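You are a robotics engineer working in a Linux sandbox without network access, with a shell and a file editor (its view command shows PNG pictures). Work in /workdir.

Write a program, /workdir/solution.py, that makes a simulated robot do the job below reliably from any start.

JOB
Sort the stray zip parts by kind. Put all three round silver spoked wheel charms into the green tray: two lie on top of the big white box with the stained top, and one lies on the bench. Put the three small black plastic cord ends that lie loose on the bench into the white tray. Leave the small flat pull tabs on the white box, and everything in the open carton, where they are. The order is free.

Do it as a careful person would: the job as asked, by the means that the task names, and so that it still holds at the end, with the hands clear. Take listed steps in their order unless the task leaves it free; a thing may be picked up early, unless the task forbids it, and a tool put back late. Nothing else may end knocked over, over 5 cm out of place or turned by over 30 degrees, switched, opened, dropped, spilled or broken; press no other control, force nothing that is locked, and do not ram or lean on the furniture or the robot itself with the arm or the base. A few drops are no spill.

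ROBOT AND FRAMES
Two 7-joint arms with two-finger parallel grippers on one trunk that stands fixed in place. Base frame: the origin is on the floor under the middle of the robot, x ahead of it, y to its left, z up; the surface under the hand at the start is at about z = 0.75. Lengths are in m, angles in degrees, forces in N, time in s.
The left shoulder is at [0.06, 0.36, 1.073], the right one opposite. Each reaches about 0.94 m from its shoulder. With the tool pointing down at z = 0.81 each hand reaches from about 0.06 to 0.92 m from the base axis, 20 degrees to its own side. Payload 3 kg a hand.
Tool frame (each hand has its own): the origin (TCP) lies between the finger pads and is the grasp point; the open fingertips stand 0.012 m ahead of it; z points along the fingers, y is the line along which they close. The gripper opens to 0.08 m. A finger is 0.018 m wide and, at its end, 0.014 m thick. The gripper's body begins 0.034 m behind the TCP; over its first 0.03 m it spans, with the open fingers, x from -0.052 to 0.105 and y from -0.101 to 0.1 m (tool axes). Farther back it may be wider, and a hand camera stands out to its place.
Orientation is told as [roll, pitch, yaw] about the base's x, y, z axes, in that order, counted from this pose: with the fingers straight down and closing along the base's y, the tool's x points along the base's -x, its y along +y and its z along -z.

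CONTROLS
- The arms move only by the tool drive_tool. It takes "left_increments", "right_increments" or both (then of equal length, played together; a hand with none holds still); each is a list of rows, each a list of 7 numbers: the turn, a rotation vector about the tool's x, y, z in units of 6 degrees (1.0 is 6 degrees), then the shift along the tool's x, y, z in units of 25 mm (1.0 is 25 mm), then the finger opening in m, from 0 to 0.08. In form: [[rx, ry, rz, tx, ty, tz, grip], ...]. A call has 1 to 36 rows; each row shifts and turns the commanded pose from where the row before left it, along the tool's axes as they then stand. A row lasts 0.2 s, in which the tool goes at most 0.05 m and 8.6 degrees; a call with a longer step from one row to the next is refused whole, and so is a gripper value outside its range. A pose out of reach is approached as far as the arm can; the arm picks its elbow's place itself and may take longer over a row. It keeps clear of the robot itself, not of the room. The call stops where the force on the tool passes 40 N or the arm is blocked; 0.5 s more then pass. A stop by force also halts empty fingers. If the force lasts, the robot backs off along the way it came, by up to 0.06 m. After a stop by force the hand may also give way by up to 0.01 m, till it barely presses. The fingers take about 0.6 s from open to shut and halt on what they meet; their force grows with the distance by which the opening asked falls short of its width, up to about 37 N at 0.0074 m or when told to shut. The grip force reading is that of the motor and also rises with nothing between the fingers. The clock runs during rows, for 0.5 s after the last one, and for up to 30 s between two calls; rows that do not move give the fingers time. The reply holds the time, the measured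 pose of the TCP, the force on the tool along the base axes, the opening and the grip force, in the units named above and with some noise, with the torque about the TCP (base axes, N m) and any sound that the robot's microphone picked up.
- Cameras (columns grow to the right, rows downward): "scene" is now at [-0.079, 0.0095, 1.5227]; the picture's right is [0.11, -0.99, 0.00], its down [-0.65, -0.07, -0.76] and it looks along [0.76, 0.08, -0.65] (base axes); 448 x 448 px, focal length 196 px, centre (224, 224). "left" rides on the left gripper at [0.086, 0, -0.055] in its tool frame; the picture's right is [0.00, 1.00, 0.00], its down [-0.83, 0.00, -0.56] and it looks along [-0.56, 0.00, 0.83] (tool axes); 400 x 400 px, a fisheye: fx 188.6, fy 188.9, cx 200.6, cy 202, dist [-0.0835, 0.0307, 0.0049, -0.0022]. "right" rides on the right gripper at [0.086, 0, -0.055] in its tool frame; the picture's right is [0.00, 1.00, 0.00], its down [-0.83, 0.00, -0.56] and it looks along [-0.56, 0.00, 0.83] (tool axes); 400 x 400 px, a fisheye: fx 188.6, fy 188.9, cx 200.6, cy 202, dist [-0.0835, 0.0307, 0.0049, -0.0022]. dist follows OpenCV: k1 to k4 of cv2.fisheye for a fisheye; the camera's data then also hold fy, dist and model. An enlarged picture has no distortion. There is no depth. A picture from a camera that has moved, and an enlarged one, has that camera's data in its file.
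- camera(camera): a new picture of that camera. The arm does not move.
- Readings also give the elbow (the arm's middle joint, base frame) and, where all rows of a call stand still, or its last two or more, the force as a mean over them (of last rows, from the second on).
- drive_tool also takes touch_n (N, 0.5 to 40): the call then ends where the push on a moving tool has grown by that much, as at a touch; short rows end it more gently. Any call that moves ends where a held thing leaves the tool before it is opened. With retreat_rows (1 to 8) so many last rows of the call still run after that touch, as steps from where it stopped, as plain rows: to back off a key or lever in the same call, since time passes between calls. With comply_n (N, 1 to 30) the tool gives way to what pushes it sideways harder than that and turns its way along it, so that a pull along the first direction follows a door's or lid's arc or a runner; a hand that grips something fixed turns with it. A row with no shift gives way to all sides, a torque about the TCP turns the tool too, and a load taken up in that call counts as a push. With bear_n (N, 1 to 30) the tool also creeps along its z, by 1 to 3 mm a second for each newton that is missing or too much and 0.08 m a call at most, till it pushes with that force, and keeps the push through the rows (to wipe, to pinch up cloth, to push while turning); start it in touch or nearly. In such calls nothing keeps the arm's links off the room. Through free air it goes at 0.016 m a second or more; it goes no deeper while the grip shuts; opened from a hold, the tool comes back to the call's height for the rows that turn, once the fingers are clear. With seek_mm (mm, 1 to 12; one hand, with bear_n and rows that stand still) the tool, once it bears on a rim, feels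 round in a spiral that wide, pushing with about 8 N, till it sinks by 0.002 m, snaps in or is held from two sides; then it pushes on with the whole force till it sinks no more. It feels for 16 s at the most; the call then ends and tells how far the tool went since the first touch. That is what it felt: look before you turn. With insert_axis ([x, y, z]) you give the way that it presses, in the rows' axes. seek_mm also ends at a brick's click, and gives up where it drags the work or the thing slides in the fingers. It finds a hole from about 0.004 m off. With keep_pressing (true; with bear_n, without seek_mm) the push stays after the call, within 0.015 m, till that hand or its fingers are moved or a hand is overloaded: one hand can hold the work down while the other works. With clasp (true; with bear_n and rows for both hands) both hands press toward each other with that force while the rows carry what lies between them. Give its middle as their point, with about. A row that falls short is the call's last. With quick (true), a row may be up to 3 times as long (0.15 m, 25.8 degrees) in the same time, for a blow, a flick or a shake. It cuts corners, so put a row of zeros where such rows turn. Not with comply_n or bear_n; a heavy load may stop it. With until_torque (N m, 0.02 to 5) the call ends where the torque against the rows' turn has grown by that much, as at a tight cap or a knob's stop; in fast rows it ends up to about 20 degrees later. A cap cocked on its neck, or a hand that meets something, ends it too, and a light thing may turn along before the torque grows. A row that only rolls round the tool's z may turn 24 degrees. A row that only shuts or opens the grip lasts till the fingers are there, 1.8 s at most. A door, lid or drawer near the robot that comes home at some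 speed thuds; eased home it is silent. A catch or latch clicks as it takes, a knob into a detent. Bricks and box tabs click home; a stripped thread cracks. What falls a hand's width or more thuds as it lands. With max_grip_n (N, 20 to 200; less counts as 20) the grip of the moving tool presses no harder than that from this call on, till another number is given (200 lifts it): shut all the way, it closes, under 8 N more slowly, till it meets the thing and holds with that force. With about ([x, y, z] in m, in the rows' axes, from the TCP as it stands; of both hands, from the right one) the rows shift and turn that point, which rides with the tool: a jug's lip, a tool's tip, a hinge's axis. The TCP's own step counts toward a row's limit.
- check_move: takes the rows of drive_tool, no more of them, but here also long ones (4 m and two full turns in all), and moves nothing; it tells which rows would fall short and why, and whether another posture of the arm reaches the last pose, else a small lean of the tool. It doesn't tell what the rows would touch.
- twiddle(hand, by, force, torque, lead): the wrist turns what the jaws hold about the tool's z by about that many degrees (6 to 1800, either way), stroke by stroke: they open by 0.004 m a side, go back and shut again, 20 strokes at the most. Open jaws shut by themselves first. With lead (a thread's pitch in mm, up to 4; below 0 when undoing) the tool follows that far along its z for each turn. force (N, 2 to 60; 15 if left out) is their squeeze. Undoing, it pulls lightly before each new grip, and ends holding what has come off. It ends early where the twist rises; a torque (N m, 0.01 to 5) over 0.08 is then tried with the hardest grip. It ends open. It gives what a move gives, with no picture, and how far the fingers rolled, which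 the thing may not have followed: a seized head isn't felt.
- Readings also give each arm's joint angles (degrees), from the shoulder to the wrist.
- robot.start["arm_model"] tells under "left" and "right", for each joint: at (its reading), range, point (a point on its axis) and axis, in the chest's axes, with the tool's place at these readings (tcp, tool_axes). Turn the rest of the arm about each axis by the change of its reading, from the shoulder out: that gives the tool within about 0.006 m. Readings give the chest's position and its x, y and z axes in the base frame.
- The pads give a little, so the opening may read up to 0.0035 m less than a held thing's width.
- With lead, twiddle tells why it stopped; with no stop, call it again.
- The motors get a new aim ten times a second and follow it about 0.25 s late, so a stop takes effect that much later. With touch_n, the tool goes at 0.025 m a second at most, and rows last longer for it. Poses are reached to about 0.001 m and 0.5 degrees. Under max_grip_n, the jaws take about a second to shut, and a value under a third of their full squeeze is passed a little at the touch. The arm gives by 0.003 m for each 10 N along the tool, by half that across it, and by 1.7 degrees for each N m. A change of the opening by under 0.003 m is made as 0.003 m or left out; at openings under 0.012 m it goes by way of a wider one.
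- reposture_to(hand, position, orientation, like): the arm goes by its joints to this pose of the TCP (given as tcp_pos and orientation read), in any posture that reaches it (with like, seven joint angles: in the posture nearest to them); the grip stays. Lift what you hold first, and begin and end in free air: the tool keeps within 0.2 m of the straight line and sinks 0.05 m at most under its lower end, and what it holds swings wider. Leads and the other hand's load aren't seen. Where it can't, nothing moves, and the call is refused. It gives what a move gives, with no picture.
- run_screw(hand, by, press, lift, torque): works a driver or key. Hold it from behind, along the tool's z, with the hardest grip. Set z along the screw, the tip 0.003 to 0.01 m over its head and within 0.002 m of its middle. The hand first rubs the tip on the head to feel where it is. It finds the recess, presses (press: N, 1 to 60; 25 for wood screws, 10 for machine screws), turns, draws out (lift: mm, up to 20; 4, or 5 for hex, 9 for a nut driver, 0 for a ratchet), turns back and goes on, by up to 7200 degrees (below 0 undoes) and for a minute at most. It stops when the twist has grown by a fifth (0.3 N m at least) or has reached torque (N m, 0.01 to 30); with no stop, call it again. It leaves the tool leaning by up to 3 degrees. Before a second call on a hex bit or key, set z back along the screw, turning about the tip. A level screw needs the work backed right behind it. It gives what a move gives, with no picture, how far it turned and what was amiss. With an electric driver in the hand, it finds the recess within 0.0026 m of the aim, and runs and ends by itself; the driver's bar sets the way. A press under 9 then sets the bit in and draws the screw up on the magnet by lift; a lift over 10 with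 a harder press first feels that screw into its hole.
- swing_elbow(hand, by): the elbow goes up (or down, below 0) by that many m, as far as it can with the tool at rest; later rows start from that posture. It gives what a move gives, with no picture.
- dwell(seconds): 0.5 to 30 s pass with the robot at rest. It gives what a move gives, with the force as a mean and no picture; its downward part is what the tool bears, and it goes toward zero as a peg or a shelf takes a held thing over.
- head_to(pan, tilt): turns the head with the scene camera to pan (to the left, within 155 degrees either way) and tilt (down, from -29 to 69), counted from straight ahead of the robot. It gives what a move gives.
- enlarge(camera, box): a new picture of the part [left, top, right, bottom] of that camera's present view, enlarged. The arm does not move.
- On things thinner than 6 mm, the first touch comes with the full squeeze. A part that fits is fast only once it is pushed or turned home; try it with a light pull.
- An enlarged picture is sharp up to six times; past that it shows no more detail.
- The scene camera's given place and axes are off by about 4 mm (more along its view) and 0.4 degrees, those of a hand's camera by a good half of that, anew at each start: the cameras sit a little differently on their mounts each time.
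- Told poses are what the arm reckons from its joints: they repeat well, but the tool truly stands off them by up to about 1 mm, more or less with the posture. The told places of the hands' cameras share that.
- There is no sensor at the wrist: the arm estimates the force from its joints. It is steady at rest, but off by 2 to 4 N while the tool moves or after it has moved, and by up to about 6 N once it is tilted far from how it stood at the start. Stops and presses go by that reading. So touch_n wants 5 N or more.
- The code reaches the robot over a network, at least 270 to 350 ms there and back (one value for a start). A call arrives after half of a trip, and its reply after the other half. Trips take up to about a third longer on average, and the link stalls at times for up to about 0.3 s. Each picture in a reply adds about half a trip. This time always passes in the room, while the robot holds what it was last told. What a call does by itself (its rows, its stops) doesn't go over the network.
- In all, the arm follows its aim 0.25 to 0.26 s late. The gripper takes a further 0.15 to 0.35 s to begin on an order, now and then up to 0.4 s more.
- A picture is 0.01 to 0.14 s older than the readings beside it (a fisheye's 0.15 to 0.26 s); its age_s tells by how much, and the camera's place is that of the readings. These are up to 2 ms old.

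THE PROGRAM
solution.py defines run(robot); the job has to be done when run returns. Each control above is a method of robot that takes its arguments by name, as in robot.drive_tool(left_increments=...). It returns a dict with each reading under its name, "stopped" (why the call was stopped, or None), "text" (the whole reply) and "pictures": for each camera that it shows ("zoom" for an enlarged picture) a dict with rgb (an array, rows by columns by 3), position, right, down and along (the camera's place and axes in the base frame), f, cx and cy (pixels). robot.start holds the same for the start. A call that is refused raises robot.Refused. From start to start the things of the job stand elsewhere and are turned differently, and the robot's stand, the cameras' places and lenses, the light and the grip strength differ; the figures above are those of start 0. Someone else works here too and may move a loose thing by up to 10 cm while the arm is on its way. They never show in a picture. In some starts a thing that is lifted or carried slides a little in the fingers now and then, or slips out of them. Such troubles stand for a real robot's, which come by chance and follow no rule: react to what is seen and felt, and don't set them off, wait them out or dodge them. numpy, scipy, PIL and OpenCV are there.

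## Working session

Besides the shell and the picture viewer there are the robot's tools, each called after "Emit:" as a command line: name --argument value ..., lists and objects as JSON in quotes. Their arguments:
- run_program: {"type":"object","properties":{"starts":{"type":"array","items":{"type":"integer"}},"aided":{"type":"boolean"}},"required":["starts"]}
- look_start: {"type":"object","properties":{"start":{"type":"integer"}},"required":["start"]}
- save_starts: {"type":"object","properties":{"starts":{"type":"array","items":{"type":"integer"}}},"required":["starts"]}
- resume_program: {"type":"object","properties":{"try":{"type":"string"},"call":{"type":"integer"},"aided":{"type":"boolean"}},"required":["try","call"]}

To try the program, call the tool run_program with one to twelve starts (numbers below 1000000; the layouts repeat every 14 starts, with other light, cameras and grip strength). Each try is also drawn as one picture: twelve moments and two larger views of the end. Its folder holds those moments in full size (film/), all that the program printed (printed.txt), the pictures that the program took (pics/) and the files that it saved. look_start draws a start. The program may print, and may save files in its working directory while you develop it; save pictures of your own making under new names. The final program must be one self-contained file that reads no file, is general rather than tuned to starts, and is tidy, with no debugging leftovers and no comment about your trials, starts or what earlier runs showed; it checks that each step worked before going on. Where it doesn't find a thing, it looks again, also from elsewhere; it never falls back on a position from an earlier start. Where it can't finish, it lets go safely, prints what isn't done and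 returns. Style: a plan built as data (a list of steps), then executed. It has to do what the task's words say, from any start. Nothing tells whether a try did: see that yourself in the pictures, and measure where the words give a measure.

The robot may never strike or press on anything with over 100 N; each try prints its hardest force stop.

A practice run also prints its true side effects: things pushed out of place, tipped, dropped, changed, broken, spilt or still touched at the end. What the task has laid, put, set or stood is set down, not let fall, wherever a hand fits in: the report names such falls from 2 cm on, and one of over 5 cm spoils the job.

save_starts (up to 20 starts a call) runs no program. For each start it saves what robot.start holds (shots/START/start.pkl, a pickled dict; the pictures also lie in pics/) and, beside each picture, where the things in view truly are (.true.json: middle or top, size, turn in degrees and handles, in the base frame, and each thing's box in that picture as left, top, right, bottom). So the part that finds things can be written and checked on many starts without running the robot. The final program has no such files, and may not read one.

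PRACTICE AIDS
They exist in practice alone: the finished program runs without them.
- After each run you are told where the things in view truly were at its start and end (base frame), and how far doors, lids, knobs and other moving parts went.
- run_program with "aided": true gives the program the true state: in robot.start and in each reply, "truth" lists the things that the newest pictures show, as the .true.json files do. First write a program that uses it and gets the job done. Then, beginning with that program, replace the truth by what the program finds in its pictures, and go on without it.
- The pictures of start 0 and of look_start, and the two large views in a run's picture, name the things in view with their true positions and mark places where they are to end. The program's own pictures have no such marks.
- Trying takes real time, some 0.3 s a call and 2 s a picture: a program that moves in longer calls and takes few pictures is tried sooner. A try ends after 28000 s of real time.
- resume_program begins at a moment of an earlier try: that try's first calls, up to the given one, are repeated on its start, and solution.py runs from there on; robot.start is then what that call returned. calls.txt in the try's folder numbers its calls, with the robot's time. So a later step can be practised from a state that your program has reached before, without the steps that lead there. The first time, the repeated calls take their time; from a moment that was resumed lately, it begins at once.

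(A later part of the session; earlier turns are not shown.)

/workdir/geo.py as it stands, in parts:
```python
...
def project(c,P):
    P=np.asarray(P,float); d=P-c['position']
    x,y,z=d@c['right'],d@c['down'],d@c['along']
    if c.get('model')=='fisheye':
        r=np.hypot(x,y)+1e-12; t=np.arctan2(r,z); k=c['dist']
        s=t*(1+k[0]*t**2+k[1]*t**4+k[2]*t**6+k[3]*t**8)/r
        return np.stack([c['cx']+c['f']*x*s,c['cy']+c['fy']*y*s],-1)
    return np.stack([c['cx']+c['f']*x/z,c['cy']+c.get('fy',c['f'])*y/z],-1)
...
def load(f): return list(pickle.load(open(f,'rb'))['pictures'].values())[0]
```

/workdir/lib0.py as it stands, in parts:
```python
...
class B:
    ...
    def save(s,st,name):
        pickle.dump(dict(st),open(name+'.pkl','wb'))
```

```bash
cd /workdir; cat runs/006_start0/printed.txt runs/006_start6/printed.txt | cut -c1-420; python3 -c "
import glob
from PIL import Image
fs=[f for s in (0,6) for f in sorted(glob.glob(f'runs/006_start{s}/pics/*.png')) if '/000' not in f]
W=Image.new('RGB',(2000,800))
for i,f in enumerate(fs[:10]): W.paste(Image.open(f),(400*(i%5),400*(i//5)))
W.save('pics/t.png')"
```

```text
    [('wheel', [0.835, -0.05, 0.842], -122.0, 0), ('wheel', [0.899, 0.001, 0.842], 89.0, 0), ('white', [0.871, -0.049, 0.795], -93.0, 0), ('zip p', [0.904, -0.117, 0.841], -165.0, 0), ('zip p', [0.9, -0.143, 0.841], 61.0, 180), ('zip p', [0.841, -0.168, 0.841], -20.0, 0)]
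over [0.8969, 0.0022, 0.8597] [0.0, 45.2, 156.9] F [0.7, -2.7, -1.5] w 0.0499 0.0 14.1 
[0.89704972 0.00183451 0.85484924]
touch [0.8973, 0.002, 0.8557] [-0.1, 45.2, 156.9] F [-2.0, -1.3, -1.2] w 0.0499 0.0 16.8 stopped in row 9 (left hand): the force on the tool changed by as much as was as
shut [0.8972, 0.0021, 0.8556] [-0.1, 45.2, 156.9] F [0.0, -2.5, -0.4] w 0.0316 21.0 19.0 
    [('wheel', [0.835, -0.05, 0.842], -122.0, 0), ('wheel', [0.9, 0.001, 0.842], 86.0, 0), ('white', [0.871, -0.049, 0.795], -93.0, 0), ('zip p', [0.904, -0.117, 0.841], -165.0, 0), ('zip p', [0.901, -0.143, 0.841], 61.0, 180), ('zip p', [0.842, -0.168, 0.841], -20.0, 0)]
lift [0.897, 0.0014, 0.8854] [0.2, 44.9, 157.1] F [1.3, -2.0, -2.4] w 0.0316 21.2 21.1 
    [('wheel', [0.835, -0.05, 0.842], -122.0, 0), ('wheel', [0.9, 0.0, 0.871], 86.0, 0), ('white', [0.871, -0.049, 0.795], -93.0, 0), ('zip p', [0.904, -0.117, 0.841], -165.0, 0), ('zip p', [0.901, -0.143, 0.841], 61.0, 180), ('zip p', [0.842, -0.168, 0.841], -20.0, 0)]
carry [0.6811, 0.1016, 0.8898] [-0.2, 20.1, 156.8] F [2.4, -0.4, -1.5] w 0.0316 20.9 23.7 
hover [0.4939, 0.1422, 0.8106] [0.4, 19.9, 135.0] F [0.8, -1.9, -0.8] w 0.0316 20.6 25.9 
    [('wheel', [0.835, -0.05, 0.842], -122.0, 0)]
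touch [0.4957, 0.1414, 0.7754] [0.0, 20.2, 134.9] F [-0.1, -1.2, -0.6] w 0.0316 20.7 31.2 stopped in row 20 (left hand): the force on the tool changed by as much as was a
open [0.4957, 0.1413, 0.7754] [0.0, 20.2, 134.9] F [0.0, -1.4, -0.5] w 0.0425 0.1 32.5 
[{'name': 'wheel charm', 'centre': [0.835, -0.05, 0.842], 'size': [0.034, 0.032, 0.004], 'yaw': -122.0, 'tilt': 0, 'foot_top_z': [0.84, 0.844]}, {'name': 'green sorting tray', 'centre': [0.496, 0.141, 0.763], 'size': [0.115, 0.09, 0.026], 'yaw': -135.0, 'tilt': 0, 'foot_top_z': [0.75, 0.776]}, {'name': 'wheel charm', 'centre': [0.493, 0.144, 0.756], 'size': [0.034, 0.032, 0.004], 'yaw': 64.0, 'tilt': 0, 'foot_top_z':
    [('wheel', [0.946, -0.148, 0.842], -29.0, 0), ('zip p', [0.904, -0.117, 0.841], -165.0, 0), ('zip p', [0.9, -0.143, 0.841], 61.0, 180), ('white', [0.871, -0.049, 0.795], -93.0, 0)]
over [0.9284, -0.1027, 0.8639] [0.0, 36.1, -168.2] F [1.8, 0.0, -0.6] w 0.08 0.0 14.7 
[ 0.9284509  -0.10297972  0.85899827]
touch [0.9274, -0.1026, 0.8586] [0.3, 36.2, -168.0] F [1.6, 3.2, 0.7] w 0.08 0.1 17.5 stopped in row 10 (right hand): the force on the tool changed by as much as was 
press [0.9274, -0.1026, 0.8589] [-0.4, 35.7, -168.0] F [1.7, 2.4, 2.9] w 0.08 0.2 18.6 
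drag [0.925, -0.0962, 0.8588] [0.0, 35.8, -167.8] F [2.7, 0.4, 1.9] w 0.08 0.0 20.1 
    [('wheel', [0.945, -0.144, 0.842], -28.0, 0), ('zip p', [0.904, -0.117, 0.841], -165.0, 0), ('zip p', [0.9, -0.143, 0.841], 61.0, 180), ('white', [0.871, -0.049, 0.795], -93.0, 0)]
drag [0.9206, -0.0816, 0.8585] [0.1, 35.7, -167.7] F [2.6, -0.1, 2.5] w 0.08 0.1 22.5 
    [('wheel', [0.942, -0.133, 0.842], -28.0, 0), ('zip p', [0.904, -0.117, 0.841], -165.0, 0), ('zip p', [0.9, -0.143, 0.841], 61.0, 180), ('white', [0.871, -0.049, 0.795], -93.0, 0)]
drag [0.8877, -0.0318, 0.8583] [-0.1, 36.0, -168.2] F [5.1, -2.2, 2.7] w 0.08 0.1 26.8 
    [('wheel', [0.911, -0.088, 0.842], -33.0, 0), ('white', [0.871, -0.049, 0.795], -93.0, 0), ('zip p', [0.891, -0.114, 0.841], -149.0, 0), ('zip p', [0.9, -0.143, 0.841], 61.0, 180)]
    [('wheel', [0.911, -0.088, 0.842], -33.0, 0), ('white', [0.871, -0.049, 0.795], -93.0, 0), ('zip p', [0.9, -0.143, 0.841], 61.0, 180)]
```

View /workdir/pics/t.png

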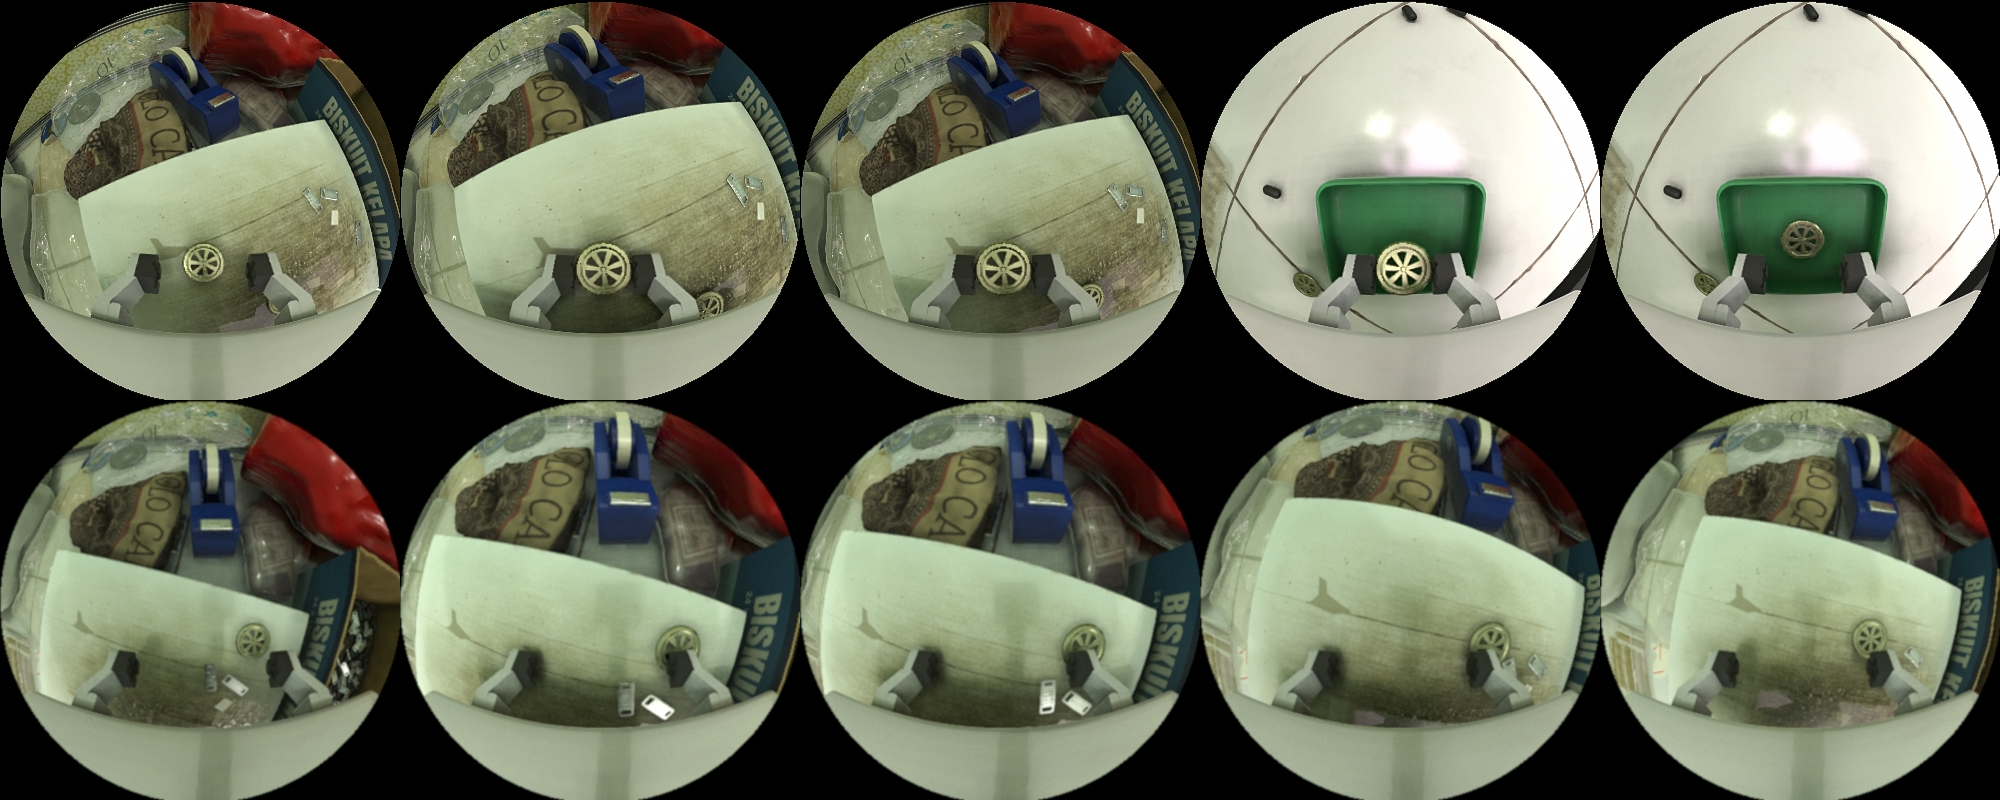

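```bash
cd /workdir; mkdir -p src; cat > src/a_things.py <<'E'
"""Sorts stray zip parts: wheel charms into the green tray, cord ends into the white tray.

The head camera surveys the bench, a plan is built from what it shows, and every step of the plan
looks again with the hand's camera before it acts. A step that goes wrong leads to a new survey and
a new plan. Lengths are in m and angles in degrees, in the base frame.
"""
from dataclasses import dataclass, field

import cv2
import numpy as np
from scipy import ndimage
from scipy.spatial.transform import Rotation

# ---------------------------------------------------------------------------------------- things

CHARM, CORD_END, TAB = "wheel charm", "cord end", "pull tab"
GREEN_TRAY, WHITE_TRAY, BOX, CARTON, BUMP = "green tray", "white tray", "white box", "carton", "bump"

GOALS = {CHARM: GREEN_TRAY, CORD_END: WHITE_TRAY}
PARTS_OF_A_KIND = 3

SHAPES = {  # length, width, height, corner radius
    CHARM: (0.033, 0.033, 0.004, 0.0165),
    CORD_END: (0.021, 0.009, 0.009, 0.003),
    TAB: (0.028, 0.011, 0.002, 0.002),
    GREEN_TRAY: (0.115, 0.090, 0.026, 0.012),
    WHITE_TRAY: (0.115, 0.090, 0.026, 0.012),
    BOX: (0.239, 0.302, 0.090, 0.002),
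    CARTON: (0.340, 0.280, 0.143, 0.002),
    BUMP: (0.012, 0.012, 0.010, 0.006),
}
TRAYS = (GREEN_TRAY, WHITE_TRAY)
TRAY_WALL, TRAY_FLOOR = 0.003, 0.004
BENCH = 0.75
BOX_TOP = BENCH + SHAPES[BOX][2]


class Trouble(Exception):
    """A step did not work out; the bench has to be looked at anew."""


def heading(angle):
    """Unit vectors in the plane for angles in degrees."""
    angle = np.radians(angle)
    return np.stack([np.cos(angle), np.sin(angle)], axis=-1)


def bearing(vector):
    """Angles in degrees of vectors in the plane."""
    return np.degrees(np.arctan2(vector[..., 1], vector[..., 0]))


def length(vector):
    return np.linalg.norm(vector, axis=-1)


def wrap(angle, period=360):
    return (angle + period / 2) % period - period / 2


def grid(*axes):
    """All combinations of the axes' values, as one flat array for each axis."""
    return [values.ravel() for values in np.meshgrid(*axes, indexing="ij")]


@dataclass(eq=False)
class Thing:
    """An upright prism with rounded corners that stands at height `foot`."""
    kind: str
    xy: np.ndarray
    yaw: float = 0.0
    foot: float = BENCH
    score: float = 1.0

    @property
    def top(self):
        return self.foot + SHAPES[self.kind][2]

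    @property
    def axes(self):
        return heading(np.array([self.yaw, self.yaw + 90]))

    def outline_distance(self, xy):
        """Distance of points from the outline as seen from above, negative inside."""
        long, wide, _, corner = SHAPES[self.kind]
        along, across = np.moveaxis(np.abs((xy - self.xy) @ self.axes.T), -1, 0)
        return corner_distance(along - long / 2 + corner, across - wide / 2 + corner) - corner

    def distance(self, points):
        """Distance of points from the solid, which for a tray is its wall."""
        beside = self.outline_distance(points[..., :2])
        if self.kind in TRAYS:
            beside = np.abs(beside + TRAY_WALL / 2) - TRAY_WALL / 2
        return corner_distance(beside, points[..., 2] - self.top)

    def contains(self, xy):
        return bool(self.outline_distance(xy) < 0)


def corner_distance(a, b):
    """Signed distance from the quarter plane a < 0, b < 0."""
    return np.hypot(np.maximum(a, 0), np.maximum(b, 0)) + np.minimum(np.maximum(a, b), 0)


E
cat > src/b_see.py <<'E'
# ---------------------------------------------------------------------------------------- seeing

def project(picture, points):
    """Pixel columns and rows of points, and whether the picture shows them."""
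    ray = points - picture["position"]
    x, y, z = (ray @ picture[axis] for axis in ("right", "down", "along"))
    if picture.get("model") == "fisheye":
        off_axis = np.hypot(x, y) + 1e-9
        angle = np.arctan2(off_axis, z)
        scale = angle * np.polyval([*picture["dist"][::-1], 1], angle ** 2) / off_axis
        shown = angle < np.radians(60)
    else:
        scale = 1 / np.maximum(z, 1e-3)
        shown = z > 0
    col = picture["cx"] + picture["f"] * x * scale - 0.5
    row = picture["cy"] + picture.get("fy", picture["f"]) * y * scale - 0.5
    rows, cols = picture["rgb"].shape[:2]
    shown &= (col > 2) & (col < cols - 3) & (row > 2) & (row < rows - 3)
    if "hand" in picture:
        shown &= ~behind_hand(ray, *picture["hand"])
    return col, row, shown


def behind_hand(ray, tool_axes, opening, holding):
    """Whether the gripper, or a part in it, blocks these rays of its own camera."""
    x, y, z = np.moveaxis(ray @ tool_axes, -1, 0)
    to_fingers = (CAMERA_ON_HAND[0] + 0.012) / np.maximum(-x, 1e-6)
    ahead, aside = CAMERA_ON_HAND[2] + z * to_fingers, np.abs(y) * to_fingers
    fingers = (ahead < FINGERTIP + 0.006) & (aside < 0.65 * opening + 0.035)
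    part = holding & (ahead < FINGERTIP + 0.035) & (aside < 0.65 * opening + 0.006)
    return fingers | part | (ahead < -0.015)


class TopView:
    """Pictures redrawn as from straight above, true to scale for things at height z."""

    def __init__(self, pictures, area, z, cell=0.001):
        self.low, self.cell = np.asarray(area[0], float), cell
        x, y = np.meshgrid(*(np.arange(low, high, cell) for low, high in zip(*area)))
        self.xy = np.dstack([x, y])
        points = np.dstack([x, y, np.full_like(x, z)])
        self.rgb = np.zeros(points.shape, np.float32)
        self.shown = np.zeros(x.shape, bool)
        for picture in pictures:
            col, row, shown = project(picture, points)
            blur = 0.4 * cell * picture["f"] / length(points.mean((0, 1)) - picture["position"])
            rgb = cv2.GaussianBlur(picture["rgb"].astype(np.float32), (0, 0), max(blur, 0.3))
            drawn = cv2.remap(rgb, col.astype(np.float32), row.astype(np.float32), cv2.INTER_CUBIC,
                              borderMode=cv2.BORDER_REPLICATE)
            self.rgb[~self.shown] = drawn[~self.shown].clip(0, 255)
            self.shown |= shown

    def offsets(self, radius):
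        """The cells' places in a square filter kernel of that radius."""
        steps = np.arange(-int(radius / self.cell) - 1, int(radius / self.cell) + 2) * self.cell
        return np.dstack(np.meshgrid(steps, steps))

    def colour(self):
        """The colours as shares of the colour of the brighter surfaces in view, which are white."""
        seen = self.rgb[self.shown] if self.shown.any() else self.rgb.reshape(-1, 3)
        level = seen.sum(-1)
        return self.rgb / (np.median(seen[level >= np.median(level)], axis=0) + 1)

    def edges(self):
        """Edges as complex numbers: twice their normal's angle, and a size that saturates at 1."""
        smooth = cv2.GaussianBlur(np.log(self.rgb + 20), (0, 0), 0.8)
        down, right = np.gradient(smooth, axis=(0, 1))
        slope = ((right + 1j * down) ** 2).mean(-1)
        inside = ndimage.binary_erosion(self.shown, iterations=2)
        noise = np.median(np.abs(slope[inside])) if inside.any() else 1
        slope = ndimage.gaussian_filter(slope * inside, 0.8)
        return slope / (np.abs(slope) + 4 * noise + 1e-4)

    def outline_match(self, edges, kind, yaw):
        """For every cell, how well the edges agree with the outline of such a thing lying there."""
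        offsets = self.offsets(np.hypot(*SHAPES[kind][:2]) / 2 + 3 * self.cell)
        inset = TRAY_WALL / 2 if kind in TRAYS else 0
        distance = Thing(kind, np.zeros(2), yaw).outline_distance(offsets) + inset
        down, right = np.gradient(distance)
        weight = np.exp(-0.5 * (distance / self.cell) ** 2)
        weight /= weight.sum()
        normal = np.exp(2j * np.arctan2(down, right))
        match = correlate(edges.real, weight * normal.real) + correlate(edges.imag, weight * normal.imag)
        return match if self.shown.all() else match / np.maximum(correlate(self.shown, weight), 0.6)

    def peaks(self, score, least, apart):
        """Cells (row, column) of the score's peaks, the highest first."""
        tops = (score > least) & (score == ndimage.maximum_filter(score, int(2 * apart / self.cell) + 1))
        return sorted(zip(*np.nonzero(tops)), key=lambda cell: -score[cell])


def correlate(image, kernel):
    return cv2.filter2D(image.astype(np.float32), -1, kernel.astype(np.float32),
                        borderType=cv2.BORDER_CONSTANT)


def around(xy, radius):
    return xy - radius, xy + radius


def surface_match(view, kind):
    """For every cell, how much of what lies round it has the colour of such a tray or box."""
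    red, green, blue = np.moveaxis(view.colour(), -1, 0)
    if kind == GREEN_TRAY:
        coloured = green > 1.2 * np.maximum(red, blue)
    else:
        coloured = (np.minimum(red, green) > 0.45) & (green < 1.2 * red)
    disc = length(view.offsets(0.45 * min(SHAPES[kind][:2]))) < 0.45 * min(SHAPES[kind][:2])
    return correlate(coloured & view.shown, disc) / np.maximum(correlate(view.shown, disc), 0.3 * disc.sum())


def best_outline(pictures, kind, area, yaws, cell, allowed):
    """The place and turn at which a tray's or box's outline fits best at its top and at its foot."""
    top = TopView(pictures, area, BENCH + SHAPES[kind][2], cell)
    levels = [(top, top.edges(), 1.0)]
    if kind in TRAYS:
        foot = TopView(pictures, area, BENCH, cell)
        levels = [(top, levels[0][1], 0.7), (foot, foot.edges(), 0.3)]
    possible = allowed(top.xy) * np.clip(surface_match(top, kind) / 0.6, 0, 1)
    best = Thing(kind, top.xy[0, 0], score=0.0)
    for yaw in yaws:
        score = possible * sum(share * view.outline_match(edges, kind, yaw) for view, edges, share in levels)
        cell_at = np.unravel_index(score.argmax(), score.shape)
        if score[cell_at] > best.score:
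            best = Thing(kind, top.xy[cell_at], float(yaw), BENCH, float(score[cell_at]))
    return best


def refit(pictures, thing, leeway):
    """A tray or box, fitted finely close to where it is believed to be."""
    area = around(thing.xy, np.hypot(*SHAPES[thing.kind][:2]) / 2 + leeway + 0.01)
    cell, turns = (0.001, np.arange(-4, 5)) if thing.kind in TRAYS else (0.0015, np.arange(-2, 2.1, 0.5))
    return best_outline(pictures, thing.kind, area, thing.yaw + turns, cell,
                        lambda xy: length(xy - thing.xy) < leeway)


def find_container(pictures, kind, area, others=()):
    """The tray or box of that kind in the area, clear of the other things, or None."""
    def free(xy):
        gaps = [other.outline_distance(xy) > 0.03 for other in others]
        return np.all(gaps, axis=0) if gaps else np.ones(xy.shape[:2], bool)

    cell, step = (0.002, 5) if kind in TRAYS else (0.004, 3)
    rough = best_outline(pictures, kind, area, np.arange(-90, 90, step), cell, free)
    found = refit(pictures, rough, 0.008)
    return found if found.score > MATCH_NEEDED[kind] else None


def find_carton(pictures, box):
    """The blue carton, which stands against a side of the box, or None."""
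    view = TopView(pictures, around(box.xy, 0.45), BENCH, 0.003)
    red, _, blue = np.moveaxis(view.colour(), -1, 0)
    labels, count = ndimage.label(ndimage.binary_opening(view.shown & (blue > 1.35 * red + 0.03), iterations=2))
    if count == 0:
        return None
    front = view.xy[labels == 1 + np.bincount(labels.ravel())[1:].argmax()]
    along, across = ((front - box.xy) @ box.axes.T).T
    place = [np.percentile(along, 1) - 0.01 + SHAPES[CARTON][0] / 2,
             np.sign(np.median(across)) * (SHAPES[BOX][1] + SHAPES[CARTON][1]) / 2]
    return Thing(CARTON, box.xy + place @ box.axes, box.yaw)


def find_charms(pictures, area, foot):
    """Wheels: a round rim about eight spokes."""
    view = TopView(pictures, area, foot + SHAPES[CHARM][2])
    offsets = view.offsets(0.014)
    ring = np.exp(-0.5 * ((length(offsets) - 0.0085) / 0.002) ** 2)
    ring /= ring.sum()
    grey = np.log(view.rgb.mean(-1) + 20)
    detail = grey - cv2.GaussianBlur(grey, (0, 0), 3)
    wave = ring * np.exp(8j * np.radians(bearing(offsets)))
    spokes = np.hypot(correlate(detail, wave.real), correlate(detail, wave.imag))
    spokes /= np.sqrt(np.maximum(correlate(detail ** 2, ring), 0) / 2 + 1e-4)
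    rim = ndimage.maximum_filter(view.outline_match(view.edges(), CHARM, 0), 3)
    score = np.sqrt(spokes * np.maximum(rim, 0)) * (correlate(view.shown, ring) > 0.9)
    found = []
    for cell in view.peaks(score, MATCH_NEEDED[CHARM], 0.014):
        near = (length(view.xy - view.xy[cell]) < 0.0035) * np.maximum(spokes - 0.6 * spokes[cell], 0)
        found.append(Thing(CHARM, np.tensordot(near, view.xy, 2) / near.sum(), 0.0, foot, float(score[cell])))
    return found


def find_cord_ends(pictures, area, foot):
    """Small black oblongs, wider than the joints of the tiles, with a lighter surface round them."""
    view = TopView(pictures, area, foot + SHAPES[CORD_END][2] / 2)
    colour = cv2.GaussianBlur(view.colour().astype(np.float32), (0, 0), 0.8)
    level = colour.max(-1)
    ground = cv2.medianBlur((level * 128).clip(0, 255).astype(np.uint8), 41) / 128
    dark = (level < 0.55 * ground) & (level - colour.min(-1) < 0.06 + 0.2 * level)
    dark = ndimage.binary_opening(ndimage.binary_fill_holes(dark), length(view.offsets(0.003)) < 0.0032)
    labels, _ = ndimage.label(dark)
    found = []
    for label, cells in enumerate(ndimage.find_objects(labels), 1):
        cells = tuple(slice(max(part.start - 10, 0), part.stop + 10) for part in cells)
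        blob = labels[cells] == label
        away = ndimage.distance_transform_edt(~blob) * view.cell
        border = (away > 0.003) & (away < 0.008)
        if blob.sum() * view.cell ** 2 < 7e-5 or not view.shown[cells][away < 0.003].all():
            continue
        xy = view.xy[cells][blob]
        spread, axes = np.linalg.eigh(np.cov(xy.T))
        wide, long = np.sqrt(13 * spread)
        darkness = 1 - np.median(level[cells][blob]) / (np.percentile(level[cells][border], 30) + 1e-6)
        if 0.006 < wide < 0.018 and 0.014 < long < 0.03 and darkness > MATCH_NEEDED[CORD_END]:
            found.append(Thing(CORD_END, xy.mean(0), float(bearing(axes[:, 1])), foot, float(darkness)))
    return sorted(found, key=lambda thing: -thing.score)


def find_tabs(pictures, area):
    """Flat oblongs on top of the box."""
    view = TopView(pictures, area, BOX_TOP + SHAPES[TAB][2])
    edges, yaws = view.edges(), np.arange(0, 180, 10)
    scores = np.array([view.outline_match(edges, TAB, yaw) for yaw in yaws])
    score, turn = scores.max(0), scores.argmax(0)
    return [Thing(TAB, view.xy[cell], float(yaws[turn[cell]]), BOX_TOP, float(score[cell]))
            for cell in view.peaks(score, MATCH_NEEDED[TAB], 0.009)]


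E
cat > dev_see.py <<'E'
import time,pickle,sys
exec(open('/workdir/src/a_things.py').read()); 
CAMERA_ON_HAND=np.array([0.086,0,-0.055]); FINGERTIP=0.012
MATCH_NEEDED={CHARM:.2,CORD_END:.3,TAB:.25,BOX:0.1,GREEN_TRAY:0.1,WHITE_TRAY:0.1}
exec(open('/workdir/src/b_see.py').read())
def sh(t): return None if t is None else (t.kind[:5],t.xy.round(4).tolist(),round(t.yaw),round(t.score,2))
for s in (15,18,22):
    S=pickle.load(open(f'runs/004_start{s}/survey.pkl','rb')); P=[c for c,t in S[1:]]
    t0=time.time(); A=(np.array([.36,-.48]),np.array([1.1,.48]))
    box=find_container(P,BOX,A); c=find_carton(P,box); print(sh(box),sh(c),time.time()-t0)
    g=find_container(P,GREEN_TRAY,A,[box,c]); w=find_container(P,WHITE_TRAY,A,[box,c,g]); print(sh(g),sh(w),time.time()-t0)
    print([sh(t) for t in find_charms(P,A,BENCH)][:7]); B=around(box.xy,.17)
    print([sh(t) for t in find_charms(P,B,BOX_TOP)][:5])
    print([sh(t) for t in find_cord_ends(P,A,BENCH)][:6])
    print([sh(t) for t in find_tabs(P,B) if box.outline_distance(t.xy)<-.012][:9],time.time()-t0)
E
python3 dev_see.py
```

```text
('white', [0.8634, -0.0406], -2, 0.89) ('carto', [0.9193, -0.3343], -2, 1.0) 3.6002376079559326
('green', [0.495, 0.217], 5, 0.88) ('white', [0.553, -0.213], -44, 0.85) 31.46282386779785
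[('wheel', [1.026, 0.1014], 0, 0.64), ('wheel', [1.0106, -0.0196], 0, 0.61), ('wheel', [0.5981, 0.263], 0, 0.61), ('wheel', [0.9238, -0.3735], 0, 0.37), ('wheel', [0.9092, -0.3667], 0, 0.37), ('wheel', [0.8892, -0.2545], 0, 0.36), ('wheel', [0.8623, -0.3323], 0, 0.35)]
[('wheel', [0.8957, 0.0895], 0, 0.65), ('wheel', [0.8824, -0.0173], 0, 0.62), ('wheel', [0.9865, -0.1304], 0, 0.37), ('wheel', [1.0136, -0.0092], 0, 0.37), ('wheel', [0.9965, 0.0849], 0, 0.34)]
[('cord ', [0.6016, 0.1141], -143, 0.76), ('cord ', [0.6334, -0.0748], -147, 0.72), ('cord ', [0.5241, 0.0363], 113, 0.71), ('cord ', [0.8902, -0.2628], -137, 0.67), ('cord ', [0.8701, -0.299], 53, 0.66), ('cord ', [0.9694, -0.3227], 74, 0.61)]
[('pull ', [0.8924, -0.1336], 60, 0.71), ('pull ', [0.8954, -0.1086], 10, 0.63), ('pull ', [0.8714, -0.1316], 150, 0.46), ('pull ', [0.8934, 0.0884], 100, 0.45), ('pull ', [0.7954, -0.1206], 90, 0.44), ('pull ', [0.8614, -0.1256], 150, 0.43), ('pull ', [0.8784, -0.0196], 100, 0.41), ('pull ', [0.9044, 0.0914], 100, 0.41), ('pull ', [0.7754, -0.0896], 170, 0.39)] 40.949620485305786
('white', [0.9099, -0.0406], -3, 0.78) ('carto', [0.9686, -0.335], -3, 1.0) 3.4175333976745605
('green', [0.551, 0.215], -71, 0.9) ('white', [0.621, -0.137], -90, 0.83) 31.592920541763306
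[('wheel', [0.6975, -0.0747], 0, 0.63), ('wheel', [0.9804, 0.0163], 0, 0.59), ('wheel', [1.0243, -0.1347], 0, 0.58), ('wheel', [0.9163, -0.3388], 0, 0.38), ('wheel', [1.0665, -0.3117], 0, 0.38), ('wheel', [0.7883, -0.4282], 0, 0.37), ('wheel', [1.0072, -0.3239], 0, 0.37)]
[('wheel', [0.8557, 0.014], 0, 0.6), ('wheel', [0.8932, -0.1183], 0, 0.55), ('wheel', [1.0553, -0.0121], 0, 0.37), ('wheel', [1.0319, -0.1424], 0, 0.32), ('wheel', [1.0417, 0.089], 0, 0.31)]
[('cord ', [1.0906, 0.1299], 93, 0.84), ('cord ', [0.6221, 0.0477], -161, 0.76), ('cord ', [0.6057, 0.0088], 59, 0.73), ('cord ', [0.5846, 0.082], 76, 0.71), ('cord ', [1.0618, -0.2978], 45, 0.62), ('cord ', [1.0151, -0.3189], 71, 0.62)]
[('pull ', [0.9409, -0.1086], 20, 0.62), ('pull ', [0.9379, -0.1336], 60, 0.62), ('pull ', [0.8789, -0.1586], 160, 0.47), ('pull ', [0.8429, -0.1206], 90, 0.45), ('pull ', [0.8519, 0.0174], 60, 0.45), ('pull ', [0.8899, -0.1136], 40, 0.4), ('pull ', [0.8659, 0.0134], 80, 0.39), ('pull ', [0.9229, -0.1346], 150, 0.39), ('pull ', [0.9039, -0.1206], 70, 0.37)] 39.81543827056885
('white', [0.8714, -0.0606], -2, 0.86) ('carto', [0.9272, -0.3543], -2, 1.0) 3.165496826171875
('green', [0.513, 0.175], -72, 0.93) ('white', [0.499, -0.184], -49, 0.88) 29.93647837638855
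[('wheel', [1.0388, 0.0517], 0, 0.67), ('wheel', [0.6405, -0.0198], 0, 0.65), ('wheel', [0.9566, -0.0821], 0, 0.59), ('wheel', [1.0295, -0.3376], 0, 0.39), ('wheel', [0.8709, -0.3536], 0, 0.38), ('wheel', [0.6875, 0.3528], 0, 0.36), ('wheel', [1.0283, -0.395], 0, 0.36)]
[('wheel', [0.9069, 0.0454], 0, 0.67), ('wheel', [0.8345, -0.0721], 0, 0.55), ('wheel', [1.02, -0.0322], 0, 0.38), ('wheel', [0.9946, -0.1539], 0, 0.37), ('wheel', [1.0033, 0.0628], 0, 0.35)]
[('cord ', [0.5602, -0.0271], -162, 0.75), ('cord ', [0.9778, -0.3445], 64, 0.72), ('cord ', [0.65, -0.0662], 111, 0.71), ('cord ', [0.6073, 0.0938], 148, 0.71), ('cord ', [0.8784, -0.3194], 56, 0.67), ('cord ', [0.8969, -0.2845], -148, 0.61)]
[('pull ', [0.9004, -0.1536], 60, 0.71), ('pull ', [0.9034, -0.1286], 10, 0.64), ('pull ', [0.9044, 0.0444], 100, 0.5), ('pull ', [0.8794, -0.1516], 150, 0.48), ('pull ', [0.8314, -0.0676], 80, 0.48), ('pull ', [0.9144, 0.0474], 120, 0.47), ('pull ', [0.8044, -0.1406], 80, 0.46), ('pull ', [0.8254, -0.1046], 80, 0.39), ('pull ', [0.8184, -0.0776], 110, 0.39)] 37.61130356788635
```

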